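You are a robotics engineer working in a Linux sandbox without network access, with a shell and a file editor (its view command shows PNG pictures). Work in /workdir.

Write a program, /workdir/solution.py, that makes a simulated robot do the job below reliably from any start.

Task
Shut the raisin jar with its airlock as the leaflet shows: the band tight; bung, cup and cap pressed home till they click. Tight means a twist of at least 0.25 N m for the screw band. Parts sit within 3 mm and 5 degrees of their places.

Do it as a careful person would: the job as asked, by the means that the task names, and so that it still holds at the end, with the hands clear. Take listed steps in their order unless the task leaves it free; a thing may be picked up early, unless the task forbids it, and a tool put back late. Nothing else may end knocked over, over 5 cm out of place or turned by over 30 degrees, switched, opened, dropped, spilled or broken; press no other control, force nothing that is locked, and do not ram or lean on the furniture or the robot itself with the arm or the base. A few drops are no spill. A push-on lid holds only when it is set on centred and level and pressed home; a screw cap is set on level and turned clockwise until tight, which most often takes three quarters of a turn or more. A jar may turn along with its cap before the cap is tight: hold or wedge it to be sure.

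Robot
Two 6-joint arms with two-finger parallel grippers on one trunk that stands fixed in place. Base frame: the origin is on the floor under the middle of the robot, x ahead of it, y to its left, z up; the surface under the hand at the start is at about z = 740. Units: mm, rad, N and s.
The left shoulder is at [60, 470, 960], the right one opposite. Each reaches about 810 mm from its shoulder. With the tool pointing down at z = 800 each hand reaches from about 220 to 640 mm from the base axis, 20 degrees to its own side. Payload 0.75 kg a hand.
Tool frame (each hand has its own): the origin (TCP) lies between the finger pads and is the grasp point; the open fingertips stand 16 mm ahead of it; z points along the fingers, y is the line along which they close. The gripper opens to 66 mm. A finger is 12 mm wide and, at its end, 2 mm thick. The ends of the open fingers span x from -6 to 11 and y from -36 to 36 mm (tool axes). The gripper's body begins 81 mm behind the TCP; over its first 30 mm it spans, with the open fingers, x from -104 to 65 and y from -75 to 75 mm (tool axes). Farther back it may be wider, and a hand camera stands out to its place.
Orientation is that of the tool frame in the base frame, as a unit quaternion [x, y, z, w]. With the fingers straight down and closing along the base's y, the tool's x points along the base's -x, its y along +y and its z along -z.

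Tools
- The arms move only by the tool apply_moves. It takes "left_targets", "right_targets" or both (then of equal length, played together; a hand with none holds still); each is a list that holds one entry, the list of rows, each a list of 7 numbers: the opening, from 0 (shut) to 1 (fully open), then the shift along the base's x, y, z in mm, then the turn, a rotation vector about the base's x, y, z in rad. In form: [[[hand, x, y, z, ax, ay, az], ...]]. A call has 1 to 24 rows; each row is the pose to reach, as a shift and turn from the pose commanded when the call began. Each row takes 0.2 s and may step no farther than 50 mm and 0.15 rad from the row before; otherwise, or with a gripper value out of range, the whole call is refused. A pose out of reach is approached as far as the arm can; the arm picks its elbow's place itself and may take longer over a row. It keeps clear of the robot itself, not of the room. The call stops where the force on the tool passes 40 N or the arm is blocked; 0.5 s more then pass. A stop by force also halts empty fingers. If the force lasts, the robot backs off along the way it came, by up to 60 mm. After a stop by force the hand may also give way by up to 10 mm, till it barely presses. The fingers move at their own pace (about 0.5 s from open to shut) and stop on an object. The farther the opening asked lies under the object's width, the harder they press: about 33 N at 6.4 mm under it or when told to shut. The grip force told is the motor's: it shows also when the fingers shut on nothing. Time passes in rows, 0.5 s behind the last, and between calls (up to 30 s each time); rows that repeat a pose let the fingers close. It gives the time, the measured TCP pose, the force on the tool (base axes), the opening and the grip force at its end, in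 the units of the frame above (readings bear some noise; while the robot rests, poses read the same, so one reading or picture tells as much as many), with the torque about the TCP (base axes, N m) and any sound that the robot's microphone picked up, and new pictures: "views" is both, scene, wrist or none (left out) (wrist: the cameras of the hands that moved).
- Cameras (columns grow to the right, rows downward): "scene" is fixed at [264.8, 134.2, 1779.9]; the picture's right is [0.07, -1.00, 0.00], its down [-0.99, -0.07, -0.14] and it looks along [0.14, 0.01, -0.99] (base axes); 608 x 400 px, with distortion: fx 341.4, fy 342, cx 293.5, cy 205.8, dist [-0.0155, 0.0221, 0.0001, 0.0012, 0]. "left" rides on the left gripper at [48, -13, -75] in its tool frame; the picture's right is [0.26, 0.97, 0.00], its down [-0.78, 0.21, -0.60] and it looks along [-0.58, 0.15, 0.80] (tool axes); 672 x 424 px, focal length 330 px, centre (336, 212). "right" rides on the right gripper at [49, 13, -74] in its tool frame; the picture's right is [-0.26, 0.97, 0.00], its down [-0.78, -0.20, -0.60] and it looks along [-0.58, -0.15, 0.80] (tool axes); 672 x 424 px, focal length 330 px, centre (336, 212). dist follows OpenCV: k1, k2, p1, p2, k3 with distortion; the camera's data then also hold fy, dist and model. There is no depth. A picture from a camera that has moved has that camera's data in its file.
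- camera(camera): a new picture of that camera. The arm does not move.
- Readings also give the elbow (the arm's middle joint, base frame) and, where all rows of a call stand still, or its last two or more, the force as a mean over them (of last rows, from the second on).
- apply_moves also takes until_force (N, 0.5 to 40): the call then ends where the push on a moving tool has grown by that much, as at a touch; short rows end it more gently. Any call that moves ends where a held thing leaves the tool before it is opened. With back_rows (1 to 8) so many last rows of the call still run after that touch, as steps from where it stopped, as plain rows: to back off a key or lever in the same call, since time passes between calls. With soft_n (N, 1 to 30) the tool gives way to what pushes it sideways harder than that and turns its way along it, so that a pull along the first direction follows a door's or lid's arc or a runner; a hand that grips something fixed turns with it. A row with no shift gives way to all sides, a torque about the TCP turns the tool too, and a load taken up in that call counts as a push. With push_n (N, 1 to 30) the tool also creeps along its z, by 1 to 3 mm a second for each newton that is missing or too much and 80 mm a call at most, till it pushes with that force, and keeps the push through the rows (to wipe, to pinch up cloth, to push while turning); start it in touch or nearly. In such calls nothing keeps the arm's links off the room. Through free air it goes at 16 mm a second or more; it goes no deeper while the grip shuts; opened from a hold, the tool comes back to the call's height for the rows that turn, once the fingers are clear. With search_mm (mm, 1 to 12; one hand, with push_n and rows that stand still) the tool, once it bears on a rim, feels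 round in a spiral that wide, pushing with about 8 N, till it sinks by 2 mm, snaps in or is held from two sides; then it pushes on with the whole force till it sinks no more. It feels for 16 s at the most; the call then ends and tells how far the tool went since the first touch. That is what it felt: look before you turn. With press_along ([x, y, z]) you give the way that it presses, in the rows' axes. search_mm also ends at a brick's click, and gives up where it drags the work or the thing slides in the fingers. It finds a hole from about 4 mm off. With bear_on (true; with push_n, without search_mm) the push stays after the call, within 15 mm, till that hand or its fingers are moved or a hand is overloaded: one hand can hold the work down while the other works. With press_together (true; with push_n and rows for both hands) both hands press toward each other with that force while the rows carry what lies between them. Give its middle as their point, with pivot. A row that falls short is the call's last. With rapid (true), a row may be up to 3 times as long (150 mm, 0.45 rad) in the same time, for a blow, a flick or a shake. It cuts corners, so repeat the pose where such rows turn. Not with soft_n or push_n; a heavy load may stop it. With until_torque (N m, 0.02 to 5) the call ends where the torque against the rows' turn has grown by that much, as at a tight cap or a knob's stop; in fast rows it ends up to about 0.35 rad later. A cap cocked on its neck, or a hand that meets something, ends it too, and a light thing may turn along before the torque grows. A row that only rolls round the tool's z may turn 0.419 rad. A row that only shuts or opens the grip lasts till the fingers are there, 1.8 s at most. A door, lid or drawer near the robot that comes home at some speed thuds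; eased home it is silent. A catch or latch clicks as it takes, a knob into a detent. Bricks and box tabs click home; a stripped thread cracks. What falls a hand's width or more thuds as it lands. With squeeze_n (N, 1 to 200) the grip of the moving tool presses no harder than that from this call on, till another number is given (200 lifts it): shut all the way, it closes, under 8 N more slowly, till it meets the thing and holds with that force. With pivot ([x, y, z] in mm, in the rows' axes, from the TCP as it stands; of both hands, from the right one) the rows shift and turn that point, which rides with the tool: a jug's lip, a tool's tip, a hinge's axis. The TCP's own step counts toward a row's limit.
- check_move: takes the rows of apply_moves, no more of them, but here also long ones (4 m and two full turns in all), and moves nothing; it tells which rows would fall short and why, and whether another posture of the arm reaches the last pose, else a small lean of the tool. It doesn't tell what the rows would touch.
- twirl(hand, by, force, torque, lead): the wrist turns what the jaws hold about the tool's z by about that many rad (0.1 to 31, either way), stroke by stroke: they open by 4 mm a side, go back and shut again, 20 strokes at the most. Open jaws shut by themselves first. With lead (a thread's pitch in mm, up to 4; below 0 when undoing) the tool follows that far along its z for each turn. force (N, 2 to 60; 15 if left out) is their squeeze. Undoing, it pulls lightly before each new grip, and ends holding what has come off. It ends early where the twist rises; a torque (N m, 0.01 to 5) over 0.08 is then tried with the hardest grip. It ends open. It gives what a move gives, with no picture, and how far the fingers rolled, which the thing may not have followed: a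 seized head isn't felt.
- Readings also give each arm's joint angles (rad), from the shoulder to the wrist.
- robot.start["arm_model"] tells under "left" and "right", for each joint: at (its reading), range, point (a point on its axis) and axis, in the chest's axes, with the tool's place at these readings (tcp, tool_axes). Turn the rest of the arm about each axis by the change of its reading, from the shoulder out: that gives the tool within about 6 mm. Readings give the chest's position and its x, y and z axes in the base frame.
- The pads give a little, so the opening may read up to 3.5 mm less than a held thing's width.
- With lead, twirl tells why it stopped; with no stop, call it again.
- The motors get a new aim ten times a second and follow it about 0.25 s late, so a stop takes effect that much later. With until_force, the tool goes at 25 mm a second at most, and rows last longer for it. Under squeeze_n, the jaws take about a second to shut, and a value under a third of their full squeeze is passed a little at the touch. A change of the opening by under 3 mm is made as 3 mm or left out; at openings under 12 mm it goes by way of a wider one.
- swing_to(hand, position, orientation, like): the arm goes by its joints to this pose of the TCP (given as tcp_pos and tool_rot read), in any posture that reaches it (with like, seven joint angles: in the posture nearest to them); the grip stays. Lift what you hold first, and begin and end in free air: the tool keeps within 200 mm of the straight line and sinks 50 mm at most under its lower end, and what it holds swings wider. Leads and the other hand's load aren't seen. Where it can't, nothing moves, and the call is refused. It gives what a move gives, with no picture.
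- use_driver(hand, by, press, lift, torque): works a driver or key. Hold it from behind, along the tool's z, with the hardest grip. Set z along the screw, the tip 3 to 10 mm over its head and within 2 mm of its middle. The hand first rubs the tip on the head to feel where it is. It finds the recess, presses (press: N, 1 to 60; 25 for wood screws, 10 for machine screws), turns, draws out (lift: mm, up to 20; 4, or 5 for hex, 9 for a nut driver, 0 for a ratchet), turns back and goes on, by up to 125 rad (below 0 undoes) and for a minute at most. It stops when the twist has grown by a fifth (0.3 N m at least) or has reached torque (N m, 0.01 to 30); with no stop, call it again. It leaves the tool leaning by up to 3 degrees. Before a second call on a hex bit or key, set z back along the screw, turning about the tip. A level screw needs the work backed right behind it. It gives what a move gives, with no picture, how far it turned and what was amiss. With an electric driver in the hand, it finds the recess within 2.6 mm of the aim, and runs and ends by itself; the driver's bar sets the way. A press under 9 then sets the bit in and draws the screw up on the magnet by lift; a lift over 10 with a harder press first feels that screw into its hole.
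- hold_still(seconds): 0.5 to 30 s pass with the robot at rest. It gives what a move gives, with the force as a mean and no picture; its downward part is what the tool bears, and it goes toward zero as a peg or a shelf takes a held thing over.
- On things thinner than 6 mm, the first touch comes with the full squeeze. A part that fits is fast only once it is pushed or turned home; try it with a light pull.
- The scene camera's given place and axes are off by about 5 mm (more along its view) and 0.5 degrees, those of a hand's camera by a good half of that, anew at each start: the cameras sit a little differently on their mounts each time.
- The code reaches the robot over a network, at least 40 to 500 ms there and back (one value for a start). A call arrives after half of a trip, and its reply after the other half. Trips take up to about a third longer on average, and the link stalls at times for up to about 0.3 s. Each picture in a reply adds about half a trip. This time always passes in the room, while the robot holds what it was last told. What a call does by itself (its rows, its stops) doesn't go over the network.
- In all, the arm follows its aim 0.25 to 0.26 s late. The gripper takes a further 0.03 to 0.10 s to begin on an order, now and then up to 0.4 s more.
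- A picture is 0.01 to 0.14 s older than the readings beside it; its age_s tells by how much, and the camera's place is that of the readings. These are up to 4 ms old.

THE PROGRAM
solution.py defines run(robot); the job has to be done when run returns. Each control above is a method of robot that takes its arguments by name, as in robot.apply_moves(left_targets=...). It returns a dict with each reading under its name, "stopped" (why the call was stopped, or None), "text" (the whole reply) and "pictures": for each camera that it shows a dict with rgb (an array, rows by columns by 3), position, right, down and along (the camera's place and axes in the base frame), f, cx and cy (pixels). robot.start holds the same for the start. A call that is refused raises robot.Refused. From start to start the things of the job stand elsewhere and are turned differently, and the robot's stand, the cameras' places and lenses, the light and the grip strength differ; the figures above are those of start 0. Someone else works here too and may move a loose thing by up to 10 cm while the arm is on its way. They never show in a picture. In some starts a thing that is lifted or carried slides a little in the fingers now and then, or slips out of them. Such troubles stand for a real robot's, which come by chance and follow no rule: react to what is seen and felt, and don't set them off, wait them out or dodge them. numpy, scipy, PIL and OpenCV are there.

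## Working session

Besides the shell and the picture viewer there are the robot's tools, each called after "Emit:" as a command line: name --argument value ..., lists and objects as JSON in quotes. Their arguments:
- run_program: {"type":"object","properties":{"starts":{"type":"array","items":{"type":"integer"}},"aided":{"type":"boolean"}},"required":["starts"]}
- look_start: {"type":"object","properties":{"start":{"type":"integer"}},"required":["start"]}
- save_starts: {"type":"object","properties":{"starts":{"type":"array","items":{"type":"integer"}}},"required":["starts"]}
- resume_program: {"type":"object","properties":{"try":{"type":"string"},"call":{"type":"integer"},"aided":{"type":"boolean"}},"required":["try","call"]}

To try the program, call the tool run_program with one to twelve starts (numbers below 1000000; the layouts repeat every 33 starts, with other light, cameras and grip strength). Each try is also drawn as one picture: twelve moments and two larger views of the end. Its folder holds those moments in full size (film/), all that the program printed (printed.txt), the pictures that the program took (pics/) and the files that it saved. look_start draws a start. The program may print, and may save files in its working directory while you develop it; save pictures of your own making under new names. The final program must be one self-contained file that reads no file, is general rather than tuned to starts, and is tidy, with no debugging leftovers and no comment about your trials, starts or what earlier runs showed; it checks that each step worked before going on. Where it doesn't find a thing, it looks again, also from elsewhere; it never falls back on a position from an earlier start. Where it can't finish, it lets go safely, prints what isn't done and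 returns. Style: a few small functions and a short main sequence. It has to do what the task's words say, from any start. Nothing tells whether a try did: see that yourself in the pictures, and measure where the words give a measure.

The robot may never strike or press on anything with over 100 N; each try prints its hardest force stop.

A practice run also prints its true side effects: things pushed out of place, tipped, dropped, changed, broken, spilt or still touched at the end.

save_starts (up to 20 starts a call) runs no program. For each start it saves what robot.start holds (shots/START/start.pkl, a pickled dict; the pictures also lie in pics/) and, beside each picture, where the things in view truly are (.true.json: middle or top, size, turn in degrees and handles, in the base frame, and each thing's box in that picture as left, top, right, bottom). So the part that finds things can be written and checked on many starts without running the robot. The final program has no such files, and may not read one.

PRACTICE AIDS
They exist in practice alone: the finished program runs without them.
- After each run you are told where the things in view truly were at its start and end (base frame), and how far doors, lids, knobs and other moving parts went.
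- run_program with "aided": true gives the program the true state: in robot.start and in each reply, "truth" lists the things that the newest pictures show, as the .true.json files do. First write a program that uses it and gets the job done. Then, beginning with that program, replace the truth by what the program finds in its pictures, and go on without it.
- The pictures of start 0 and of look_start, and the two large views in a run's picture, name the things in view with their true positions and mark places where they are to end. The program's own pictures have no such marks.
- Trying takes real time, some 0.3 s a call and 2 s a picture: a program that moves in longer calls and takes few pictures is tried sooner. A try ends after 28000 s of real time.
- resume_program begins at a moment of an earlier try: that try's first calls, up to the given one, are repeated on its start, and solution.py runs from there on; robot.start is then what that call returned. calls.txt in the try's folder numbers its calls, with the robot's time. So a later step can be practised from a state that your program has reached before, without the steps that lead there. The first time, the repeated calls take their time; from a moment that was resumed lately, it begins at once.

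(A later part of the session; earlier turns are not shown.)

```bash
cd /workdir && mv src/zz.py old/zz_drop.py && cp -r src old/src_034 && cat src/a_motion.py src/b_parts.py src/c_view.py src/d_find.py
```

```text
from collections import namedtuple
from copy import copy
from functools import cached_property
from heapq import heappop, heappush

import cv2
import numpy as np
from scipy.linalg import block_diag
from scipy.spatial import cKDTree
from scipy.spatial.transform import Rotation as Rot

UP = np.array([0., 0, 1])
TABLE = 740.
SHOULDER = {'left': np.array([60., 470, 960]), 'right': np.array([60., -470, 960])}
UPPER, FORE, HAND = np.hypot(60, 300), 300., 200.
JAWS = 66.


class Setback(Exception):
    """A step didn't work, and has to be begun again."""


def unit(v):
    v = np.asarray(v, float)
    return v / np.maximum(np.linalg.norm(v, axis=-1, keepdims=True), 1e-9)


def turn(vector):
    return Rot.from_rotvec(vector).as_matrix()


def rotvec(R):
    return Rot.from_matrix(R).as_rotvec()


def rz(a):
    c, s = np.cos(a), np.sin(a)
    return np.array([[c, -s, 0], [s, c, 0], [0, 0, 1]])


def ry(a):
    c, s = np.cos(a), np.sin(a)
    return np.array([[c, 0, s], [0, 1, 0], [-s, 0, c]])


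def between(a, b):
    """The shortest rotation that takes direction a to direction b."""
    return turn(unit(np.cross(a, b)) * np.arccos(np.clip(a @ b, -1, 1)))


def tool_rot(heading, tilt=0.):
    """Fingers down, leaning out along the heading by tilt, with the camera behind them."""
    return rz(heading) @ ry(np.pi - tilt)


def bearing(side, p):
    return np.arctan2(p[1] - SHOULDER[side][1], p[0] - SHOULDER[side][0])


def fk(side, q):
    fore = rz(q[0]) @ ry(q[1] + q[2])
    R = fore @ rz(q[3]) @ ry(q[4]) @ rz(q[5])
    return SHOULDER[side] + UPPER * (rz(q[0]) @ ry(q[1]))[:, 2] + FORE * fore[:, 2] + HAND * R[:, 2], R


def ik(side, p, R):
    w = p - HAND * R[:, 2] - SHOULDER[side]
    bend = np.arccos(np.clip((w @ w - UPPER ** 2 - FORE ** 2) / (2 * UPPER * FORE), -1, 1))
    waist = np.arctan2(w[1], w[0])
    lift = np.arctan2(np.hypot(w[0], w[1]), w[2]) - np.arctan2(FORE * np.sin(bend), UPPER + FORE * np.cos(bend))
    M = (rz(waist) @ ry(lift + bend)).T @ R
    s = 1 if M[0, 2] >= 0 else -1
    return np.array([waist, lift, bend, np.arctan2(s * M[1, 2], s * M[0, 2]),
                     s * np.arccos(np.clip(M[2, 2], -1, 1)), np.arctan2(s * M[2, 1], -s * M[2, 0])])


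def jacobian(side, p, R):
    """How each joint (columns) shifts and turns the tool in this pose."""
    q = ik(side, p, R)
    p, R = fk(side, q)
    return np.array([np.r_[p1 - p, rotvec(R1 @ R.T)] for p1, R1 in (fk(side, q + 1e-4 * e) for e in np.eye(6))]).T * 1e4


class Arm:
    """One arm. `pos` and `rot` are read from it, `aim` is the pose it was last told to take."""
    RUN_UP = np.array([.018, .038, .025, .022, -.022, .022])
    USUAL_LAG = np.array([-.005, .008, .006, -.003, .003, -.003])
    STIFFNESS = np.array([150e3, 216e3, 200e3, 60e3, 89e3, 20e3])

    def __init__(self, robot, side):
        self.robot, self.side, self.opening, self.lag, self.clicked = robot, side, 1., self.USUAL_LAG, False
        self.mirror = -1 if side == 'left' else 1
        self.note(robot.start)
        self.aim, self.adrift, self.settled = (self.pos, self.rot), True, self.pos

    def note(self, reply):
        self.pos = np.array(reply[self.side + '_tcp_pos'])
        self.rot = Rot.from_quat(reply[self.side + '_tool_rot']).as_matrix()
        self.width = reply[self.side + '_gripper_width']
        self.twist = -self.rot[:, 2] @ reply[self.side + '_torque']
        self.clicked |= any(sound in str(reply.get('heard')) for sound in ('snap', 'click'))
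        return reply

    def play(self, poses, **how):
        p0, R0 = self.aim
        rows = [[self.opening, *map(float, p - p0), *map(float, rotvec(R @ R0.T))] for p, R in poses]
        reply = self.note(self.robot.apply_moves(**{self.side + '_targets': [rows]}, **how))
        if np.linalg.norm(self.pos - poses[-1][0]) > 60:
            reply['stopped'] = reply['stopped'] or 'the arm fell short'
        self.aim = (self.pos, self.rot) if reply['stopped'] else poses[-1]
        self.adrift = self.adrift or bool(reply['stopped'])
        return reply

    def follow(self, poses, step=40.):
        path = [self.aim]
        for p, R in poses:
            p0, R0 = path[-1]
            swing = rotvec(R @ R0.T)
            n = int(max(np.linalg.norm(p - p0) / step, np.linalg.norm(swing) / .14)) + 1
            path += [(p0 + (p - p0) * i / n, turn(swing * i / n) @ R0) for i in range(1, n + 1)]
        for i in range(1, len(path), 24):
            if why := self.play(path[i:i + 24])['stopped']:
                raise Setback(why.split(';')[0])

    def shift(self, by, step=12.):
        self.follow([(self.aim[0] + by, self.aim[1])], step)

    def advance(self, by, give=4.5):
        """Move so far in short steps, or till the hand falls behind its aim by `give` mm, as at a touch. Gives the way left."""
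        goal, way, lead = self.pos + by, unit(by), self.aim[0] - self.pos
        while True:
            left, lag = (goal - self.pos) @ way, (self.aim[0] - self.pos - lead) @ way
            if left < .8:
                return 0.
            if lag > give:
                self.shift((1 - lag) * way)
                return left
            self.shift(min(left, give + 1.5 - lag) * way + .5 * (goal - self.pos - left * way), 3.5)

    def jaws(self, width, **how):
        self.opening = float(np.clip(width / JAWS, 0, 1))
        self.play([self.aim], **how)

    def swing(self, p, R):
        q = ik(self.side, p, R) * [self.mirror, 1, 1, self.mirror, 1, self.mirror] + np.array([0, -1, 1, 0, 0, 0]) * np.arctan2(60, 300)
        reply = self.note(self.robot.swing_to(hand=self.side, position=p.tolist(), orientation=Rot.from_matrix(R).as_quat().tolist(), like=np.insert(q, 2, 0).tolist()))
        self.aim, self.adrift = (self.pos, self.rot) if reply['stopped'] else (p, R), bool(reply['stopped'])
        if reply['stopped']:
            raise Setback(reply['stopped'].split(';')[0])

    def settle(self, p, R, within=.8, tries=3):
        """Come down to a pose with every joint running the same way each time, so that its friction cancels."""
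        for _ in range(tries):
            q = ik(self.side, p, R) - self.lag
            if self.adrift:
                self.swing(*fk(self.side, q - self.RUN_UP))
            self.follow([fk(self.side, q - share * self.RUN_UP) for share in (1, 1, .6, .3, .1, 0)])
            lag = np.clip(ik(self.side, self.pos, self.rot) - q, self.USUAL_LAG - .03, self.USUAL_LAG + .03)
            self.lag = self.lag + (lag - self.lag) * (.5 if np.linalg.norm(p - self.settled) < 25 else .9)
            self.settled = p
            if np.linalg.norm((p - self.pos) * [1, 1, .3]) < within:
                break

    def pressing(self, p, R, force):
        """The aim with which the soft joints push with this force when the tool is held at p, R."""
        return fk(self.side, ik(self.side, p, R) + force @ jacobian(self.side, p, R)[:3] / self.STIFFNESS)


Pose = namedtuple('Pose', 'pos axis quality', defaults=(UP, 0.))
Shape = namedtuple('Shape', 'tubes rings domes', defaults=([], []))
Part = namedtuple('Part', 'radius height colour patches tubes seat gloss', defaults=([], 0., .25))
PARTS = {
    'jar': Part(40, 100, (-.64, .02, .09), [(28, 80), (30, 40)]),
    'weight': Part(21, 23, (-.12, -.32, .12), [(8, 11), (16, 10)], [(0, 20.8, .5, 10.4), (0, 7.8, 11, 22.5)], 92),
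    'seal': Part(27, 9, (-.29, .41, -.3), [(23, 8)], [(19.4, 22.1, .7, 6), (19.1, 26.7, 6, 9.3)], 112),
    'disc': Part(27, 14, (.18, -.08, .16), [(17, 9), (23, 8)], [(8.6, 18.5, .6, 6), (8, 26.9, 6.1, 9.1), (9.1, 13, 9.2, 21.1)], 115),
    'band': Part(31, 21, (-.3, .06, -.36), [(25.5, 20), (27, 12)], [(28, 30.4, -.3, 18), (19.8, 30.1, 17.8, 21)], 106.5, .42),
    'bung': Part(13, 19, (-.87, -.07, .17), [(8, 15), (5, 8)], [(4.3, 7.7, 1.2, 10.5), (5.5, 12.9, 10.7, 19.3)], 126.5),
    'cup': Part(44, 28, (.04, -.125, .2), [(9, 16)], [(0, 4.1, 1.2, 15), (0, 7.4, 15, 22), (0, 15.9, 28.2, 50.1), (13.4, 15.9, 51, 76)], 131),
    'bell': Part(10, 30, (-.28, -.66, .55), [(5, 24), (5, 10)], [(0, 9.6, .4, 29.5)], 173),
    'cap': Part(19.5, 12, (-.5, .78, .13), [(6, 11), (14, 9)], [(0, 19.2, .3, 11.8)], 198.5),
    'block': Part(24, 20, (-.5, .16, -.05), [(10, 20), (19, 12)], [(4.1, 23.9, .4, 20)])}
RESTS = dict(weight=(0, 90, 138, 180), seal=(0, 180), disc=(0, 140, 180), band=(0, 90, 180), bung=(0, 62, 180), cup=(90,),
             bell=(0, 90, 180), cap=(0, 90, 180), jar=(0,), block=(0,))
GLASS = [[(40.3, 40), (40.4, 84), (38, 90.5), (34.2, 98.3)], [(37.4, 40), (37.6, 83), (31, 96.5)]]


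def part_shape(name):
    return Shape(PARTS[name].tubes)


def jar_shape(mounted):
    """The jar with the parts that are on it."""
    tubes = [(ri, ro, lo + PARTS[n].seat, hi + PARTS[n].seat) for n in mounted if n not in ('weight', 'bell') for ri, ro, lo, hi in PARTS[n].tubes]
    mouth, raisins = [(23.2, 118, 1.9)], [(12.9, 92, np.pi), (15.8, 91.5, np.pi)]
    return Shape(tubes, [] if tubes else mouth if mounted else mouth + raisins, GLASS)


class View:
    """One picture and the camera that took it."""

    def __init__(self, picture, shift=0.):
        self.rgb, self.f, self.mid = picture['rgb'], picture['f'], np.array([picture['cx'], picture['cy']]) - .5
        if 'dist' in picture:
            lens = [np.array([[self.f, 0, self.mid[0]], [0, fy, self.mid[1]], [0, 0, 1]]) for fy in (picture['fy'], self.f)]
            self.rgb = cv2.undistort(self.rgb, lens[0], np.array(picture['dist']), None, lens[1])
        self.axes = Rot.from_matrix([picture['right'], picture['down'], picture['along']]).as_matrix()
        self.eye = np.array(picture['position']) + shift
        self.log = cv2.GaussianBlur(np.log(self.rgb.astype(np.float32) + 20), (0, 0), .8)
        self.open = np.zeros(self.rgb.shape[:2], np.uint8)
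        self.open[4:-4, 4:-4] = 1
        self.solids = []

    @cached_property
    def edge_maps(self):
        """How clear an edge lies at each open pixel, for twelve directions across it."""
        gx, gy = cv2.Sobel(self.log, -1, 1, 0, scale=1 / 8), cv2.Sobel(self.log, -1, 0, 1, scale=1 / 8)
        c, s = (cv2.GaussianBlur(g.sum(2), (0, 0), .8) for g in (gx * gx - gy * gy, 2 * gx * gy))
        e = np.sqrt(np.maximum([c * np.float32(np.cos(a)) + s * np.float32(np.sin(a)) for a in np.arange(12) * np.pi / 6], 0))
        return e / (e + .03) * self.open

    def project(self, P):
        q = (P - self.eye) @ self.axes.T
        return q[..., :2] / np.maximum(q[..., 2:], 1) * self.f + self.mid

    def ray(self, pixel):
        return unit(np.r_[(pixel - self.mid) / self.f, 1] @ self.axes)

    def at(self, image, pixels):
        u = np.clip(np.rint(pixels), 0, np.array(image.shape[1::-1]) - 1).astype(int)
        return image[u[..., 1], u[..., 0]]

    def cover(self, P):
        hull = cv2.convexHull(np.int32(self.project(P)))
        cv2.fillConvexPoly(self.open, hull, 0)
        cv2.polylines(self.open, [hull], True, 0, 7)

    def tint(self, places):
        """Work out each pixel's brightness, redness and blueness against the table's, as it shows at these places."""
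        pixels = self.project(places)
        seen = self.at(self.open, pixels) > 0
        d = self.log - np.median(self.at(self.log, pixels)[seen] if seen.sum() > 20 else self.log[self.open > 0], 0)
        self.tints = np.dstack([d.mean(2), d[..., 0] - d[..., 1], d[..., 2] - d[..., 1]])
        return self


def table_grid(xs, ys, step):
    x, y = np.meshgrid(np.arange(*xs, step), np.arange(*ys, step))
    return np.stack([x, y, np.full(x.shape, TABLE)], -1).reshape(-1, 3)


def circle(r, z=0., n=16):
    a = np.linspace(0, 2 * np.pi, n, endpoint=False)
    return np.c_[r * np.cos(a), r * np.sin(a), np.full(n, z)]


def ring(pose, r, z):
    """A circle round a thing's axis."""
    return pose.pos + circle(r, z) @ between(UP, pose.axis).T


def likeness(tints, colour, gloss, loose=1.):
    """How well tints match a colour whose brightness varies by `gloss`."""
    spread = np.r_[gloss, loose * (.04 + .17 * np.abs(colour[1:]) + .05 * np.hypot(*colour[1:]))]
    return np.exp(-.5 * (((tints - colour) / spread) ** 2).sum(-1))


def bare(tints):
    """How much each pixel looks like the bare table, lit or in shade."""
    return likeness(tints, np.zeros(3), .5)


def shows(view, name, pose):
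    """Whether the top of a part in this pose has the part's colour. The cup has none."""
    inner, outer, _, top = PARTS[name].tubes[-1]
    pixels = view.project(ring(pose, (inner + outer) / 2, top))
    return name == 'cup' or likeness(view.at(view.tints, pixels), PARTS[name].colour, .6, 1.7) @ view.at(view.open, pixels) > .5 * view.at(view.open, pixels).sum()


def spot(view, part, places, weights, filled=None):
    """Which of these places on the table looks most like the part: (score, its middle's place, its stem's heading)."""
    cup = part is PARTS['cup']
    like, table = likeness(view.tints, part.colour, part.gloss) * view.open, np.where(view.open, bare(view.tints), .5)
    seen = lambda image, offsets: view.at(image, view.project(places[:, None] + offsets)).mean(1)
    inside, best = np.vstack([circle(r, z) for r, z in part.patches]), (0., places[0], 0.)
    weights = weights * seen(view.open, [UP * part.height / 2])
    likely = np.argsort(-seen(like, inside) * weights)[:3000]
    places, weights = places[likely], weights[likely]
    if filled is not None:
        weights = weights * (1 - seen(table, filled))
    for heading in np.radians(np.arange(0, 360, 12)) if cup else [0.]:
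        rings = [circle(part.radius + gap) for gap in (3.5, 8)]
        if cup:
            inside, rings = CUP_INSIDE @ rz(heading).T, [(CUP_AROUND * grow) @ rz(heading).T for grow in (1, 1.2)]
        behind = UP * part.height * (unit((places - view.eye) * [1, 1, 0]) @ unit(rings[0]).T > .1)[..., None]
        score = weights * seen(like, inside) * (1 - seen(like, rings[0] + behind)) ** 2 * (.1 + seen(table, rings[1] + behind))
        if score.max() > best[0]:
            best = score.max(), places[score.argmax()], heading
    return best


CUP_INSIDE = np.array([(x, y, 16) for x in (-19, -8, 8, 19) for y in (-11, 0, 11)] + [(x, 0, 16) for x in (29, 35, 41, 47)])
CUP_AROUND = np.array([(x, s * y, 0) for x, y in ((-28, 5), (-28, 13), (-19, 20), (-4, 20), (9, 20), (22, 20), (35, 13), (46, 10), (57, 3)) for s in (-1, 1)])
```

```bash
cd /workdir && cat src/e_fit.py src/f_hand.py src/g_plan.py
```

```text
def hidden(P, eye, tubes, pose, grow=-.15):
    """Which points the tubes hide from the eye."""
    z0, dz = (eye - pose.pos) @ pose.axis, (P - eye) @ pose.axis + 1e-9
    a, d = eye - pose.pos - z0 * pose.axis, P - eye - dz[:, None] * pose.axis
    nearest, out = -(d @ a) / ((d * d).sum(1) + 1e-9), np.zeros(len(P), bool)
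    radius = lambda t: np.linalg.norm(a + d * t[:, None], axis=1)
    for inner, outer, low, high in tubes:
        t0, t1 = np.sort([(low - grow - z0) / dz, (high + grow - z0) / dz], 0)
        t0, t1 = np.maximum(t0, 0), np.minimum(t1, 1)
        out |= (t0 < t1) & (radius(np.clip(nearest, t0, t1)) < outer + grow) & (np.maximum(radius(t0), radius(t1)) > inner - grow)
    return out


def outline(view, shape, pose, gap=1.6):
    """The points of a round thing's edges that the camera sees, and the edges' directions there."""
    height = (view.eye - pose.pos) @ pose.axis
    near = view.eye - pose.pos - height * pose.axis
    distance, near = np.linalg.norm(near), unit(near)
    across, P, T = np.cross(pose.axis, near), [], []

    def add(r, z, a, upright=False):
        r, z, a = (v[:, None] for v in np.broadcast_arrays(r, z, a))
        P.append(pose.pos + z * pose.axis + r * (np.cos(a) * near + np.sin(a) * across))
        T.append(pose.axis + 0 * a if upright else np.cos(a) * across - np.sin(a) * near)

    for r, z, span in shape.rings + [(r, z, np.pi) for ri, ro, lo, hi in shape.tubes for r, z in ((ro, hi), (ro, lo), (ri, hi if height > lo else lo))]:
        add(r, z, np.linspace(-span, span, int(2 * span * r / gap), endpoint=False))
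    for r, lo, hi in [tube[1:] for tube in shape.tubes] + [(*dome[0], dome[1][1]) for dome in shape.domes]:
        for side in (1, -1) if distance > 1.2 * r else ():
            add(r, np.arange(lo + gap, hi - gap / 2, 1.5 * gap), side * np.arccos(r / distance), True)
    for dome in map(np.array, shape.domes):
        a = np.linspace(-np.pi, np.pi, int(240 / gap))
        i = ((dome[:, :1] - distance * np.cos(a)) / (height - dome[:, 1:])).argmax(0)
        add(*dome[i[i > 0]].T, a[i > 0])
    P, T = np.vstack(P), np.vstack(T)
    keep = ~hidden(P, view.eye, shape.tubes, pose) & (view.at(view.open, view.project(P)) > 0)
    for tubes, other in view.solids:
        keep &= ~hidden(P, view.eye, tubes, other, 1.)
    return P[keep], T[keep]


def normals(view, P, T):
    u = view.project(P)
    return u, unit(view.project(P + .05 * T) - u) @ [[0, 1], [-1, 0]]


def lattice(steps, spread):
    """The points of a lattice with these steps (rows) that lie within twice the spread (rows), and how far out each lies."""
    n = (2 * np.linalg.norm(spread @ np.linalg.inv(steps), axis=0)).astype(int)
    points = np.stack(np.meshgrid(*(np.arange(-k, k + 1) for k in n)), -1).reshape(-1, 3) @ steps
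    out = ((points @ np.linalg.inv(spread)) ** 2).sum(1) / 4
    return points[out <= 1], out[out <= 1]


def search(view, P, T, guess, shifts, tilts):
    """The few poses near the guess that lay its edge points best on the picture's edges."""
    n, middle = normals(view, P, T)[1], P.mean(0)
    maps, (rows, columns) = view.edge_maps.ravel(), view.open.shape
    way = np.rint(np.arctan2(n[:, 1], n[:, 0]) * 12 / np.pi).astype(np.int32) % 12
    step = 2 * np.linalg.norm(middle - view.eye) / view.f
    shifts, far = lattice(np.diag([step, step, 4 * step]) @ between(UP, unit(view.eye - middle)).T, shifts)
    tilts, steep = lattice(np.diag([.035, .035, 9]) @ between(UP, guess.axis).T, tilts)
    moved, scores = np.float32(shifts @ view.axes.T).T[..., None], []
    for tilt, cost in zip(tilts, steep):
        x, y, z = np.float32((middle + (P - middle) @ turn(tilt).T - view.eye) @ view.axes.T).T[:, None] + moved
        u, v = (np.clip(w * view.f / z + float(mid + .5), 0, size - 1).astype(np.int32) for w, mid, size in zip((x, y), view.mid, (columns, rows)))
        scores.append(maps[(way * rows + v) * columns + u].mean(1) - .015 * (far + cost))
    scores, poses = np.array(scores), []
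    while len(poses) < 6 and scores.max() > 0:
        i, j = np.unravel_index(scores.argmax(), scores.shape)
        poses.append(Pose(middle + shifts[j] + turn(tilts[i]) @ (guess.pos - middle), turn(tilts[i]) @ guess.axis))
        scores[np.ix_(np.linalg.norm(tilts - tilts[i], axis=1) < .055, np.linalg.norm(shifts - shifts[j], axis=1) < 3.5)] = 0
    return poses


def nearest_edge(view, u, n, reach):
    """How far along each normal the nearest clear edge lies, and how clear it is."""
    along = np.arange(-2 * reach - 1, 2 * reach + 1.1, .5)
    at = np.float32(u[:, None] + n[:, None] * along[:, None])
    colours = cv2.remap(view.log, at[..., 0], at[..., 1], cv2.INTER_LINEAR, borderMode=cv2.BORDER_REPLICATE)
    e, along = np.linalg.norm(colours[:, 2:] - colours[:, :-2], axis=2), along[2:-2]
    a, b, c = e[:, :-2], e[:, 1:-1], e[:, 2:]
    i = (((b >= a) & (b >= c)) * b / (b + .05) * np.exp(-.5 * (along / reach) ** 2)).argmax(1)
    a, b, c = (v[np.arange(len(u)), i] for v in (a, b, c))
    return along[i] + .25 * np.clip((a - c) / (a - 2 * b + c - 1e-9), -1, 1), b * b / (b * b + .03 ** 2)


def refine(view, edges, pose, guess, lever, prior):
    """Draw the edges onto the picture's. The pose's quality is the share that fits, less what it strays from the guess."""
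    for window in (3, 2.5, 2, 2, 1.5, 1.5, 1.2, 1.2):
        P, T = edges(pose)
        if len(P) < 15:
            return guess._replace(quality=0.)
        (u, n), middle = normals(view, P, T), pose.pos + lever * pose.axis
        d, clear = nearest_edge(view, u, n, window)
        moves = [*np.eye(3), *(np.cross(e, P - middle) for e in np.eye(3))]
        J = np.array([((view.project(P + 1e-3 * m) - u) * n).sum(1) * 1e3 for m in moves]).T
        back, x = np.r_[guess.pos + lever * guess.axis - middle, np.cross(pose.axis, guess.axis)], np.zeros(6)
        for _ in range(4):
            w = clear * view.at(view.open, u) / (1 + ((d - J @ x) * 2.5 / window) ** 2) ** 2
            x = np.linalg.solve(J.T @ (J * w[:, None]) + prior, J.T @ (w * d) + prior @ back)
        axis = turn(x[3:]) @ pose.axis
        pose = Pose(middle + x[:3] - lever * axis, axis, (w.sum() - .15 * back @ prior @ back) / max(len(P), 55))
    return pose


def align(view, edges, guess, off, lean, frame=np.eye(3)):
    """Fit a thing's edges(pose) to the picture. The guess is good to `off` mm along and `lean` rad about the frame's axes."""
    P, T = edges(guess)
    if len(P) < 15:
        return guess._replace(quality=0.)
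    shifts, tilts = (frame * off).T, (frame * lean).T
    prior = 7 * np.linalg.inv(block_diag(shifts.T @ shifts, tilts.T @ tilts))
    starts = search(view, P[::len(P) // 130 + 1], T[::len(P) // 130 + 1], guess, shifts, tilts)
    lever = (P.mean(0) - guess.pos) @ guess.axis
    return max((refine(view, edges, pose, guess, lever, prior) for pose in starts + [guess]), key=lambda pose: pose.quality)


def fit(view, shape, guess, off, lean, frame=np.eye(3)):
    return align(view, lambda pose: outline(view, shape, pose), guess, off, lean, frame)


def fit_wider(view, shape, guess, bounds, enough, frame=np.eye(3)):
    """Fit within ever wider bounds (off, lean) till the fit is good enough."""
    best = fit(view, shape, guess, *bounds[0], frame)
    for off, lean in bounds[1:]:
        if best.quality < enough and (pose := fit(view, shape, guess, off, lean, frame)).quality > best.quality + .03:
            best = pose
    return best


FINGER = np.array([[7.5, 0, 16], [-2.2, 0, 16], [7.5, 2.6, 16], [-28.9, 7.3, -60], [23.3, 34.2, -60], [23.3, 7.3, -60], [-28.9, 34.2, -60]])


class Hand(Arm):
    """An arm with its camera. `bias` tells how far its six joints sit off their readings, and the table's things off their places."""
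    SPREAD = np.array([.01, .008, .012, .03, .025, .03, 10, 10, 3])
    DRIFT = np.r_[.17 * SPREAD[:6], 0, 0, 0]

    def __init__(self, robot, side):
        super().__init__(robot, side)
        view = View(robot.start['pictures'][side])
        self.mount = self.rot.T @ (view.eye - self.pos), view.axes @ self.rot
        self.askew, self.bias, self.unsure, self.held = np.zeros(3), np.zeros(9), np.diag(self.SPREAD ** 2), None
        self.rest = np.array([300., -560 * self.mirror, 1040]), tool_rot(-.3 * self.mirror, .3)

    def levers(self, point, p, R):
        """How the bias shifts and turns a thing at this point in the readings, with the tool at p, R."""
        J = jacobian(self.side, p, R)
        return np.c_[np.r_[J[:3] + np.cross(J[3:].T, point - p).T, J[3:]], np.eye(6, 3)]

    def told(self, p, R):
        """The pose that the tool has to be told for it to be truly at p, R."""
        off = self.levers(p, p, R) @ self.bias
        return p + off[:3], turn(off[3:]) @ R

    def expect(self, pose, way=1):
        """How a thing will show from where the hand is now; or, the other way, where a thing that shows so is on the table."""
        off = way * self.levers(pose.pos, self.pos, self.rot) @ self.bias
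        return Pose(pose.pos + off[:3], turn(off[3:]) @ pose.axis)

    @property
    def up(self):
        return self.expect(Pose(self.pos)).axis

    def learn(self, seen, known, along, off, lean):
        """Correct the bias from how a thing shows, as a Kalman filter. Its point so far along its axis is known to `off`, the axis to `lean`."""
        point = known.pos + along * known.axis
        J = self.levers(point, self.pos, self.rot)[:5]
        error = np.r_[seen.pos + along * seen.axis - point, np.cross(known.axis, seen.axis)[:2]] - J @ self.bias
        self.unsure += np.diag(self.DRIFT ** 2)
        spread = J @ self.unsure @ J.T + np.diag(np.square([off, off, off / 2, lean, lean]))
        gain = self.unsure @ J.T @ np.linalg.inv(spread) / max(1, error @ np.linalg.solve(spread, error) / 12)
        self.bias += gain @ error
        self.unsure -= gain @ J @ self.unsure

    def fingers(self):
        return [((FINGER + [0, self.width / 2, 0]) * [1, s, 1]) @ self.rot.T + self.pos for s in (1, -1)]

    def look(self, fingers=False):
        view = View(self.robot.camera(camera=self.side)['pictures'][self.side])
        self.rot = view.axes.T @ self.mount[1]
        self.pos = view.eye - self.rot @ self.mount[0]
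        view.eye = view.eye + self.rot @ self.askew
        for finger in [] if fingers else self.fingers():
            view.cover(finger)
        return view

    def calibrate(self):
        """See from the fingers' edges how far the camera sits off its given place."""
        view = self.look(fingers=True)
        lines = [(f[a], f[b], t) for f in self.fingers() for a, b, ts in (
            (0, 1, np.linspace(.2, .8, 10)), (1, 3, np.linspace(.03, .675, 30)), (2, 4, np.linspace(.025, .3, 20))) for t in ts]
        P, T = np.array([a + (b - a) * t for a, b, t in lines]), unit([b - a for a, b, t in lines])
        found = align(view, lambda pose: (P + pose.pos - self.pos, T), Pose(self.pos), 6, 1e-5)
        if found.quality > .4:
            self.askew = self.askew + self.rot.T @ (self.pos - found.pos)
        return found.quality > .4

    def local(self, pose):
        return pose._replace(pos=self.rot.T @ (pose.pos - self.pos), axis=self.rot.T @ pose.axis)

    def world(self, pose):
        return pose._replace(pos=self.pos + self.rot @ pose.pos, axis=self.rot @ pose.axis)


def box(x0, x1, y0, y1, z0, z1):
    axes = [np.linspace(a, b, int((b - a) / 16) + 2) for a, b in ((x0, x1), (y0, y1), (z0, z1))]
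    P = np.stack(np.meshgrid(*axes), -1).reshape(-1, 3)
    return P[((P == P.min(0)) | (P == P.max(0))).any(1)]


BODY = np.vstack([box(-35, 35, -75, 75, -125, -76), box(-104, -35, -35, 35, -125, -80),
                  box(35, 70, -36, 36, -125, -68), box(-40, 40, -40, 40, -240, -125)])
FINGER_HULL = np.array([(x, y, z) for z, back, front, out in (
    (16, -2, 8, 2.6), (8, -5, 9, 6), (0, -8, 11, 9.3), (-10, -11, 13, 13.5), (-21, -15, 16, 18),
    (-41, -23, 34, 30), (-58, -25, 34, 36), (-76, -25, 34, 42)) for x in (back, (back + front) / 2, front) for y in (0, out)])


def reachable(side, p, R):
    q = ik(side, p, R)
    return q[2] > .36 and q[1] < 1.4 and abs(q[3]) < 1.45 and abs(q[4]) < 1.75 and (q[4] > .2 or q[4] * np.cos(q[3]) < -.3) and abs(q[5]) < 2.9


def clearance(side, p, R, width, posts):
    """The least gap between the arm and the upright posts (x, y, radius, top), the table, or a leaflet leaning behind."""
    q = ik(side, p, R)
    elbow, wrist = SHOULDER[side] + UPPER * (rz(q[0]) @ ry(q[1]))[:, 2], p - HAND * R[:, 2]
    finger, body = FINGER_HULL + [0, width / 2, 0], BODY @ R.T + p
    P = np.vstack([finger @ R.T + p, (finger * [1, -1, 1]) @ R.T + p, body, np.linspace(wrist, elbow, 12)])
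    aside = np.hypot(P[:, :1] - posts[:, 0], P[:, 1:2] - posts[:, 1]) - posts[:, 2]
    gaps = np.maximum(aside, P[:, 2:] - posts[:, 3]).min(1)
    gaps[-12:] -= 45
    behind = max(580, p[0] + 25) + .72 * (body[:, 2] - TABLE) - body[:, 0]
    return min(gaps.min(), body[:, 2].min() - TABLE, behind.min() + 10)


def pose_cost(side, p, R, width, posts, above=30, least=3):
    """How awkward this tool pose is; infinite where it or the way down to it is out of reach or blocked."""
    if not (reachable(side, p, R) and reachable(side, p + UP * above, R)):
        return np.inf
    gap, q = clearance(side, p, R, width, posts), ik(side, p, R)
    return max(0, 16 - gap) ** 2 * .05 + .3 * abs(q[5]) + .5 * abs(q[3]) + 3 * max(0, .6 - q[2]) + 20 * max(0, q[1] - 1.25) if gap > least else np.inf


def raised(side, p, R, z=0., most=1.3):
    """The pose over p at height z or more, leaning outward as far as the arm's reach asks, or a wrist that is bent up."""
    bent_up, across, p = ik(side, p, R)[4] < 0, rz(bearing(side, p))[:, 1], np.r_[p[:2], max(z, p[2])]
    for lean in np.arange(0, most, .05):
        q = ik(side, p, turn(-lean * across) @ R)
        if q[2] > .4 and q[1] < 1.39 and (not bent_up or q[4] * np.cos(q[3]) < -.2):
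            return p, turn(-lean * across) @ R
    return p, R


def sweep(side, a, b):
    """Poses from a to b with the joints turning evenly."""
    qa, qb = ik(side, *a), ik(side, *b)
    n = int(np.max(abs(qb - qa) / [.06, .06, .1, .13, .13, .13])) + 1
    return [fk(side, q) for q in np.linspace(qa, qb, n + 1)]


def travel(hand, p, R, posts):
    """Go to a pose by the lowest way that passes well over everything. Only a swing gets the wrist bent the other way."""
    for z in np.arange(TABLE + 70, 1100, 25):
        path = sweep(hand.side, raised(hand.side, *hand.aim, z), raised(hand.side, p, R, z))
        if all(clearance(hand.side, *pose, JAWS, posts) > 55 for pose in path):
            break
    if hand.adrift:
        hand.follow(path[:1])
        hand.swing(*path[0])
    joints = np.array([ik(hand.side, *pose) for pose in path])
    if joints[0, 4] * joints[-1, 4] < 0:
        i = np.argmax(abs(joints[:, 4]) < .3)
        hand.follow(path[:i + 1])
        hand.swing(*fk(hand.side, np.r_[joints[i, :4], .22 * np.sign(joints[-1, 4]), joints[i, 5]]))
        path = sweep(hand.side, hand.aim, path[-1])
    hand.follow(path + [(p + UP * 15, R)])
```

```bash
cd /workdir && cat src/h_bench.py
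```

```text
def middle(name):
    """How far along its axis a thing's middle lies."""
    return dict(cup=52, jar=100).get(name, PARTS[name].height / 2)


def centre(name, pose):
    return np.r_[(pose.pos + middle(name) * pose.axis)[:2], TABLE]


def tilt_of(axis):
    return np.arctan2(np.hypot(*axis[:2]), axis[2])


def heading_of(axis):
    return np.arctan2(axis[1], axis[0])


def touching(name, place, tilt, heading):
    """The pose of a part that touches the table, its middle over this place."""
    axis = rz(heading) @ ry(tilt) @ UP
    low = min([0] + [z * np.cos(tilt) - r * np.sin(tilt) for _, r, *ends in PARTS[name].tubes for z in ends])
    return Pose(place - middle(name) * axis * [1, 1, 0] - low * UP, axis)


def resting(name, place, axis):
    """The pose in which a part comes to rest that is let go with its axis so."""
    return touching(name, place, min(np.radians(RESTS[name]), key=lambda tilt: abs(tilt - tilt_of(axis))), heading_of(axis))


def fallen(name, pose):
    return name != 'cup' and pose.axis[2] < .9


def top_of(mounted):
    """The height of the jar with these parts on it."""
    return max([118] + [PARTS[n].seat + PARTS[n].tubes[-1][3] for n in mounted])


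def distance(side, places):
    return np.linalg.norm((places - SHOULDER[side])[..., :2], axis=-1)


def from_line(places, a, b):
    """How far places lie from the stretch between a and b."""
    t = np.clip(((places - a) * (b - a)).sum(-1) / (((b - a) ** 2).sum(-1) + 1e-9), 0, 1)
    return np.linalg.norm(places - a - t[..., None] * (b - a), axis=-1)


class Bench:
    """What is known of the table: where things lie, what is on the jar, and where the top is bare."""
    PLACES = table_grid((170, 780), (-420, 440), 3)
    CELLS = table_grid((130, 820), (-470, 490), 8)
    TRUNK = [163 - 1e5, 0, 1e5, 835]

    def __init__(self, robot):
        self.robot, self.hands = robot, [Hand(robot, side) for side in SHOULDER]
        self.things, self.mounted, self.site, self.first, self.nudged, self.margin = {}, [], None, None, False, 6
        self.misses, self.tried, self.doubted, self.upset = {name: [] for name in PARTS}, [], [], set()

    @property
    def screwer(self):
        return min(self.hands, key=lambda hand: distance(hand.side, self.things['jar'].pos))

    @property
    def clicked(self):
        return any(hand.clicked for hand in self.hands)

    def park(self):
        for hand in self.hands:
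            if np.linalg.norm(hand.pos - hand.rest[0]) > 40:
                travel(hand, *hand.rest, self.posts())
                hand.swing(*hand.rest)

    def survey(self):
        """Find everything that is still on the table. What else is seen there is clutter."""
        view = View(self.robot.camera(camera='scene')['pictures']['scene']).tint(table_grid((330, 620), (-200, 330), 6))
        self.first = self.first or view
        changed = cv2.dilate(np.uint8(cv2.blur(abs(view.tints - self.first.tints).max(2), (3, 3)) > .1), np.ones((5, 5)))
        taken = view.at(bare(view.tints) * view.open * (view.edge_maps.max(0) < .62), view.project(self.CELLS)) < .2
        self.free = self.CELLS[~taken]
        for name in self.loose():
            self.stirred = view.at(changed | (view.open == 0), view.project(self.PLACES + UP * 8)) > 0
            self.notice(view, name)
            pose, top = self.things[name], top_of(self.mounted + self.doubted) if name == 'jar' else PARTS[name].height
            shade = view.eye + (centre(name, pose) + UP * top - view.eye) * (view.eye[2] - TABLE) / (view.eye[2] - TABLE - top)
            taken &= from_line(self.CELLS, centre(name, pose), shade) > PARTS[name].radius + 14
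            if name == 'jar':
                view.cover(pose.pos + np.vstack([circle(26, 40), circle(28, 130), circle(14, top)]))
        self.clutter = self.CELLS[taken]

    def look(self, hand):
        """A picture from a hand, with its colours set against the bare table's."""
        view = hand.look()
        return view.tint(self.free[~hidden(self.free, view.eye, [(0, 55, 0, 130)], self.things['jar'])])

    def loose(self):
        return [name for name in PARTS if name not in self.mounted]

    def doubt(self, name):
        """A part that is twice not seen on the jar has to be looked for on the table again."""
        self.doubted.append(name)
        if self.doubted.count(name) % 2 == 0:
            self.mounted.remove(name)
            self.upset.add(name)

    def supposing(self, mounted, **places):
        other = copy(self)
        other.things, other.mounted = {**self.things, **{name: Pose(place) for name, place in places.items()}}, mounted
        return other

    def notice(self, view, name, least=0.):
        """Look for a thing in a picture: rather where it was or something has changed, and not where a close look has missed it twice."""
        known, looks, weights = self.things.get(name), [PARTS[name]], np.ones(len(self.PLACES))
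        if known:
            weights = np.where(self.stirred | (np.linalg.norm(self.PLACES - centre(name, known), axis=1) < 25), 1, .5 if self.misses[name] else .2)
            for other in set(self.loose()) - {name}:
                weights[np.linalg.norm(self.PLACES - centre(other, self.things[other]), axis=1) < 18] *= .5
        if len(self.misses[name]) > 1:
            weights *= cKDTree(self.misses[name]).query(self.PLACES, 2)[0][:, 1] > 18
        if name == 'jar':
            lids = [PARTS[lid] for lid in ('weight', 'seal', 'disc', 'band') if lid in self.mounted + self.doubted]
            looks += [looks[0]._replace(colour=lid.colour, gloss=lid.gloss, patches=[(r, z + lid.seat) for r, z in lid.patches]) for lid in lids]
        finds = [spot(view, look, self.PLACES, weights, circle(33, 70) if name == 'jar' else None) for look in looks[-3:]]
        score, place, heading = max(finds, key=lambda find: find[0])
        if known and known.quality > 1 and np.linalg.norm(place - centre(name, known)) < 28:
            return
        if score > least or not known:
            self.things[name] = resting(name, place, -rz(heading)[:, 0] if name == 'cup' else UP)._replace(quality=min(score, 1))

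    def posts(self, but=None):
        """What stands in the way, as upright posts (x, y, radius, top)."""
        rows, top = [], top_of(self.mounted)
        for name in set(self.loose()) & set(self.things) - {but}:
            pose = self.things[name]
            if name == 'jar':
                tiers = [(0, 41, 98), (0, 31, min(top, 133)), (0, 20, top)]
            else:
                tiers = [(10, 9, 24), (38, 17, 32), (64, 17, 32)] if name == 'cup' else [(middle(name), PARTS[name].radius, PARTS[name].tubes[-1][3])]
            rows += [[*(pose.pos + z * pose.axis)[:2], r, TABLE + h] for z, r, h in tiers]
        if but:
            near = np.linalg.norm(self.clutter - centre(but, self.things[but]), axis=1) < min(PARTS[but].radius + 45, 70)
            rows += [[x, y, 3, TABLE + 18] for x, y, _ in self.clutter[near]]
        return np.array(rows + [self.TRUNK])

    def room(self, places, ignore=()):
        """How far each place lies from the nearest thing on the table, but for those named."""
        gaps = [np.linalg.norm(places - centre(n, self.things[n]), axis=1) - PARTS[n].radius for n in self.loose() if n not in ignore]
        return np.min(gaps + [cKDTree(self.clutter).query(places)[0]], 0)
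```

```bash
cd /workdir && cat src/i_grasp.py
```

```text
Grip = namedtuple('Grip', 'height width opening release squeeze point floor', defaults=(0, 0, 0, 0, (2, 0, 14), None))
GRIPS = {'jar': Grip(111, 53.3, 66, 66, 200), 'weight': Grip(16, 14.6, 40, 24, 20), 'seal': Grip(4.5, 7.6, 24, 15, 15, (2, -22.5, 14)),
         'disc': Grip(15, 24.9, 46, 40, 20), 'band': Grip(10, 60.2, 66, 66, 200, (0, 0, 14)), 'bung': Grip(16, 22.5, 46, 40, 10),
         'cup': Grip(48, 30, 54, 46, 15, (2, 0, 9), -16), 'bell': Grip(24, 18.5, 40, 26, 15), 'cap': Grip(6, 37, 60, 54, 15),
         'block': Grip(13, 47.5, 66, 60, 20)}
BY_RIM = {**GRIPS, 'weight': Grip(5.5, 40.8, 60, 60, 20), 'seal': GRIPS['seal']._replace(width=5.3), 'disc': Grip(7.6, 53, 66, 66, 20),
          'bell': GRIPS['bell']._replace(height=15)}
BY_MOUTH, BY_STEM = GRIPS['cup']._replace(height=66), Grip(13, 11, 26, 26, 15, (2.6, 0, 11), -16)
Grasp = namedtuple('Grasp', 'hand grip rot held')
SPINS = np.radians(np.arange(0, 360, 15))


def shape_of(bench, name):
    return jar_shape(bench.mounted) if name == 'jar' else part_shape(name)


def grip_point(hand, grip):
    return grip.point * np.array([1, -hand.mirror, 1])


def grip_at(hand, grip, pose, R, up=UP):
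    """Where the TCP has to be to grip a part so. Leaning fingers reach farther round a standing part; by a lying one they stay off the table."""
    p = pose.pos + grip.height * pose.axis - R @ grip_point(hand, grip)
    if grip.floor is None:
        lean = R[:, 2] - (R[:, 2] @ pose.axis) * pose.axis
        return p + 7 * lean + 4.5 * np.linalg.norm(lean) * pose.axis
    tips = np.array([(x, y * (grip.opening / 2 + 2.6), 16) for x in (-2.2, 7.5) for y in (-1, 1)]) @ R.T + p
    return p + up * max(0, grip.floor + 3 - ((tips - pose.pos) @ up).min())


def squared(hand, grip, pose):
    """The pose, in the tool's frame, that a part takes when the fingers shut on it."""
    gripped, axis = pose.pos + grip.height * pose.axis, unit(pose.axis * [1, 0, 1])
    gripped[1] = grip_point(hand, grip)[1]
    return Pose(gripped - grip.height * axis, axis)


def hover_at(hand, grip, pose, R):
    """Where the TCP has to be for the camera to have a good view of a part."""
    return pose.pos + (grip.height - 5) * pose.axis - R @ (grip_point(hand, grip) + [-8, 0, 52])


def tool_turns(name, pose):
    """The grips and turns of the tool that could take a part: (how awkward, grip, turn)."""
    tilts = np.radians([0, 8, 16, 24, 32, 39, 45, 50, 55, -8, -16, -24])
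    if fallen(name, pose):
        grip = BY_RIM[name]._replace(release=BY_RIM[name].opening, floor=TABLE - pose.pos[2])
        spins = SPINS if pose.axis[2] < -.95 else heading_of(pose.axis) + np.array([0, np.pi])
        return [(abs(tilt), grip, tool_rot(spin, tilt)) for tilt in (*tilts, -.55, -.68) for spin in spins]
    if name != 'cup':
        return [(6 * abs(tilt) * (1 + (tilt < 0)), GRIPS[name], tool_rot(spin, tilt)) for tilt in tilts for spin in SPINS]
    heading, turns = heading_of(pose.axis), []
    for R in (tool_rot(heading + flip + skew, tilt) for tilt in tilts for flip in (0, np.pi) for skew in (0, -.26, .26)):
        lean, skew = R[:, 2] @ pose.axis, R[:, 1] @ pose.axis
        for roll in np.arange(-6, 7) * .15:
            awkward, rolled = 4 * abs(lean) + 5 * max(0, lean) + 4 * abs(roll) + 10 * abs(skew), turn(roll * pose.axis) @ R
            if abs(roll) < .5:
                turns += [(awkward + 30 * roll ** 2 + extra, grip, rolled) for extra, grip in ((0, GRIPS['cup']), (4, BY_MOUTH))]
            if lean > -.15:
                turns.append((awkward + 6, BY_STEM, rolled))
    return turns


def grasps(bench, name):
    """The ways to take a part off the table, the easiest first, and those that have failed later."""
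    pose, posts, queue = bench.things[name], bench.posts(name), []
    for awkward, grip, R in tool_turns(name, pose):
        for hand in bench.hands:
            if distance(hand.side, pose.pos + grip.height * pose.axis - (HAND + 10) * R[:, 2]) < 630:
                heappush(queue, (awkward + .008 * distance(hand.side, bench.things['jar'].pos), len(queue), Grasp(hand, grip, R, None)))
    while queue:
        cost, i, (hand, grip, R, held) = heappop(queue)
        if held:
            yield Grasp(hand, grip, R, held)
            continue
        p = grip_at(hand, grip, pose, R)
        cost += pose_cost(hand.side, p, R, grip.opening, posts, least=3 + bench.margin * (name == 'cup'))
        failures = sum(np.trace(g.rot.T @ R) > 2.85 for g in bench.tried if g.hand is hand)
        cost += sum(g.grip == grip for g in bench.tried if g.hand is hand) + (np.inf if failures > 1 and fallen(name, pose) else 2.5 * failures)
        if cost < np.inf and (cost := cost + pose_cost(hand.side, hover_at(hand, grip, pose, R), R, grip.opening, posts, 15) / 2) < np.inf:
            heappush(queue, (cost, i, Grasp(hand, grip, R, squared(hand, grip, Pose(R.T @ (pose.pos - p), R.T @ pose.axis)))))


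def kinds(grasps):
    """The first grasp of each kind: by one hand, with one grip and one lean."""
    seen = set()
    for grasp in grasps:
        kind = grasp.hand.side, grasp.grip, *grasp.held.axis.round(1)
        if kind not in seen:
            seen.add(kind)
            yield grasp


def best_spin(hand, held, R, target, width, posts, above=30):
    """The tool's best turn about the vertical for bringing the held part to the target, or None."""
    turns = [rz(spin) @ R for spin in SPINS]
    costs = [pose_cost(hand.side, target - R @ held.pos, R, width, posts, above) for R in turns]
    return turns[np.argmin(costs)] if min(costs) < np.inf else None


def may_lie(name, known, upset):
    """The poses in which a part may lie at its known place, if it has been upset or not."""
    tilt, heading = tilt_of(known.axis), heading_of(known.axis)
    ways = [(tilt, heading)]
    if name == 'cup':
        ways = [(tilt, heading + flip + off) for flip in (0, np.pi) for off in (-.2, 0, .2)]
    elif upset:
        ways += [(np.radians(tilt), heading) for tilt in RESTS[name] for heading in (SPINS if tilt % 180 else [0])]
    return [touching(name, centre(name, known), *way) for way in ways]


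def right_way(view, name, pose):
    """The pose of the cap or the bell, whose ends look alike, but that the open one shows dark within its rim."""
    _, radius, low, high = PARTS[name].tubes[0]
    facing, turned = pose.axis @ unit(view.eye - pose.pos), Pose(pose.pos + (low + high) * pose.axis, -pose.axis, pose.quality)
    rim, inside = (view.at(view.log, view.project(ring(pose, radius - wall, high if facing > 0 else low))) for wall in (1.5, 5.5))
    return turned if abs(facing) > .2 and (np.median(rim - inside) > .15) == (facing > 0) else pose


def sight(bench, hand, name):
    """The part's pose as the hand's camera sees it near its known place."""
    view, known, shape, wide = bench.look(hand), bench.things[name], shape_of(bench, name), name != 'cup' and PARTS[name].radius > 19
    for off, upset in ((13, 13, 6), name in bench.upset or len(bench.tried) > 2), ((22, 22, 11), False), ((16, 16, 7), True):
        poses = [fit(view, shape, hand.expect(guess), off, [.055 if wide else .03] * 2 + [.06]) for guess in may_lie(name, known, upset)]
        scores = [(pose.quality - .05) * len(outline(view, shape, pose)[0]) * (1 if pose.axis @ known.axis > .9 else .85) for pose in poses]
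        if (pose := poses[np.argmax(scores)]).quality > .3:
            break
    if pose.quality < .22 or pose.axis @ known.axis < .9 and not shows(view, name, pose):
        bench.misses[name].append(centre(name, known))
        bench.things[name] = known._replace(quality=1)
        raise Setback(f'the {name} is not where it seemed to be')
    if name in ('bell', 'cap'):
        pose = right_way(view, name, pose)
    if pose.axis @ known.axis < .9:
        pose = hand.expect(pose, -1)
        bench.things[name] = resting(name, centre(name, pose), pose.axis)._replace(quality=2)
        raise Setback(f'the {name} lies another way')
    hand.learn(pose, known, middle(name), 10 if name == 'cup' or fallen(name, pose) else 4, .008 if wide and not fallen(name, pose) else .5)
    return pose


def check(hand, name, shape, pose, off):
    """See a thing again that was seen a moment ago."""
    pose = fit(hand.look(), shape, pose, off, .02)
    if pose.quality < .16:
        raise Setback(f'the {name} is no longer there')
    return pose


def reach_for(bench, hand, name, grip, pose, R, back):
    """Bring the open fingers round the part from so far back, and give its pose as last seen."""
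    shape = shape_of(bench, name)
    for _ in range(3):
        hand.settle(grip_at(hand, grip, pose, R, hand.up) + back, R, 1.2, 2)
        pose = check(hand, name, shape, pose, 4)
        error = grip_at(hand, grip, pose, hand.rot, hand.up) - hand.pos
        if np.linalg.norm(np.cross(error, unit(back))) < 1.8:
            break
    left = hand.advance(error, 6)
    if left > 2.5 and hand.advance(left * unit(error) + 3 * hand.up, 6) > 2.5:
        raise Setback(f'the fingers met something by the {name}')
    return check(hand, name, shape, pose, 1.5)


def holds(hand, grip):
    return abs(hand.width - grip.width) < 4


def shut_on(hand, name, grip):
    hand.jaws(0, squeeze_n=grip.squeeze)
    if not holds(hand, grip):
        hand.jaws(grip.opening)
        raise Setback(f'the fingers missed the {name}')


def take(bench, name, grasp, pose, R, back):
    hand, grip = grasp.hand, grasp.grip
    pose = hand.local(reach_for(bench, hand, name, grip, pose, R, back))
    shut_on(hand, name, grip)
    hand.held, hand.grasp = (name, squared(hand, grip, pose)), grasp


def pick(bench, name, grasp):
    """Take hold of a part that is on the table."""
    hand, grip, known = grasp.hand, grasp.grip, bench.things[name]
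    hand.jaws(grip.opening)
    over, R = raised(hand.side, *hand.told(hover_at(hand, grip, known, grasp.rot), grasp.rot), most=.16)
    travel(hand, over, R, bench.posts())
    hand.settle(over, R, 3, 1)
    bench.tried.append(grasp)
    pose = sight(bench, hand, name)
    R = between(UP, hand.up) @ grasp.rot
    if grip.floor is not None:
        R = between(between(UP, hand.up) @ known.axis, pose.axis) @ R
    R = raised(hand.side, grip_at(hand, grip, pose, R, hand.up), R, most=.16)[1]
    take(bench, name, grasp, pose, R, hand.up * (24 if name == 'band' else 13) if grip.floor is None else -26 * R[:, 2])


def lower(hand, depth):
    """Go straight down by so much, or till the hand meets something."""
    hand.advance(-hand.up * depth)


def let_go(hand):
    hand.jaws(hand.grasp.grip.release)
    hand.held = None
    hand.shift(hand.up * 60)


def carry(bench, hand, p, R):
    """Lift the held part and take the tool to this pose."""
    name = hand.held[0]
    hand.shift(hand.up * 45)
    travel(hand, p, R, bench.posts(name))
    hand.settle(p, R, 3, 1)
    if not holds(hand, hand.grasp.grip):
        raise Setback(f'the {name} slipped out of the fingers')


def handy_places(bench, name, site):
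    """Free places for a part, clear of the jar's way to its site and in easy reach from there, the handiest first."""
    places, side = table_grid((200, 640), (-400, 400), 20), min(SHOULDER, key=lambda side: distance(side, site))
    radius, way = PARTS[name].radius, np.linalg.norm(places - centre(name, bench.things[name]), axis=1)
    room, lane = bench.room(places, [name]) - radius, from_line(places, bench.things['jar'].pos, site) - radius
    cost = way + 4 * np.maximum(distance(side, places) - 550, 0) + 10 * np.maximum(35 - room, 0) + 5 * np.maximum(115 - lane, 0)
    if fallen(name, bench.things[name]):
        cost += 10 * np.maximum(70 - room, 0) + 5 * np.maximum(400 - places[:, 0], 0)
    good = (room > 15) & (lane > 75) & (way > 50) & (distance(side, places) > 280)
    return places[good][np.argsort(cost[good])]


def landing(bench, name, grasp, places, tilt):
    """The first of the places where a part held so can be put down with this tilt: (the tool's turn, the part's position) or None."""
    lean = np.arctan2(grasp.held.axis[0], -grasp.held.axis[2])
    lean, posts = np.copysign(tilt, lean) - lean, bench.posts(name)
    held = Pose(grasp.held.pos + middle(name) * grasp.held.axis)
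    for place in places[distance(grasp.hand.side, places) < 580 + 200 * abs(np.sin(lean))][:40 * (-.75 < lean < 1)]:
        pose = touching(name, place, tilt, 0)
        place = pose.pos + middle(name) * pose.axis
        R = best_spin(grasp.hand, held, tool_rot(0, lean), place, grasp.grip.release, posts)
        if R is not None:
            return R, place - middle(name) * R @ grasp.held.axis


def put_down(bench, hand, R, target):
    """Set the held part on the table, with the tool turned so."""
    name, held = hand.held
    pose = Pose(target, R @ held.axis)
    carry(bench, hand, *hand.told(target + 25 * UP - R @ held.pos, R))
    lower(hand, 50)
    bench.things[name] = resting(name, centre(name, pose), pose.axis)._replace(quality=2)
    let_go(hand)


def slide(bench, name, grasp, place):
    """Move a thing to a place without turning it."""
    hand, way = grasp.hand, place - bench.things[name].pos
    pick(bench, name, grasp)
    for by in hand.up * 38, between(UP, hand.up) @ way, hand.up * -15:
        hand.shift(by, 8)
    lower(hand, 50)
    bench.things[name] = Pose(place)
    let_go(hand)


def hold_for(bench, name, place, holds):
    """The first of these grasps by which a thing can be slid to the place, or None."""
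    return next((g for g in holds if pose_cost(g.hand.side, place - g.rot @ g.held.pos, g.rot, JAWS, bench.posts(name)) < np.inf), None)


def make_way(bench, name, site):
    """Move what keeps the hands from a part. The block may only go a little way, and only once."""
    for other in set(bench.loose()) - {name, 'jar', 'block'}:
        if any(grasps(bench.supposing(bench.mounted, **{other: np.zeros(3)}), name)) and any(grasps(bench, other)):
            return set_aside(bench, other, site)
    places, holds = bench.things['block'].pos + circle(38, n=8), list(kinds(grasps(bench, 'block')))
    for place in [] if bench.nudged else places[bench.room(places, ['block']) > 32]:
        if (grasp := hold_for(bench, 'block', place, holds)) and any(grasps(bench.supposing(bench.mounted, block=place), name)):
            slide(bench, 'block', grasp, place)
            bench.nudged = True
            return
    if name == 'cup':
        bench.margin, bench.things[name] = 0, bench.things[name]._replace(quality=1)
    raise Setback(f'the {name} cannot be reached')


def set_aside(bench, name, site):
    """Move a part to a handy place. One that has fallen over is turned upright, or as far that way as can be in one go."""
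    places, holds, tilts = handy_places(bench, name, site), grasps(bench, name), [tilt_of(bench.things[name].axis)]
    if not any(grasps(bench, name)):
        return make_way(bench, name, site)
    if fallen(name, bench.things[name]):
        tilts = [tilt for tilt in (0, .25, .5, .8, 1.05, 1.3, 1.42, 1.57) if tilt < tilts[0] - .8] + tilts
        holds = sorted(holds, key=lambda grasp: grasp.held.axis[0] < 0)
    for tilt in tilts:
        for grasp in kinds(holds):
            if way := landing(bench, name, grasp, places, tilt):
                pick(bench, name, grasp)
                return put_down(bench, grasp.hand, *way)
    raise Setback(f'there is no place for the {name}')
```

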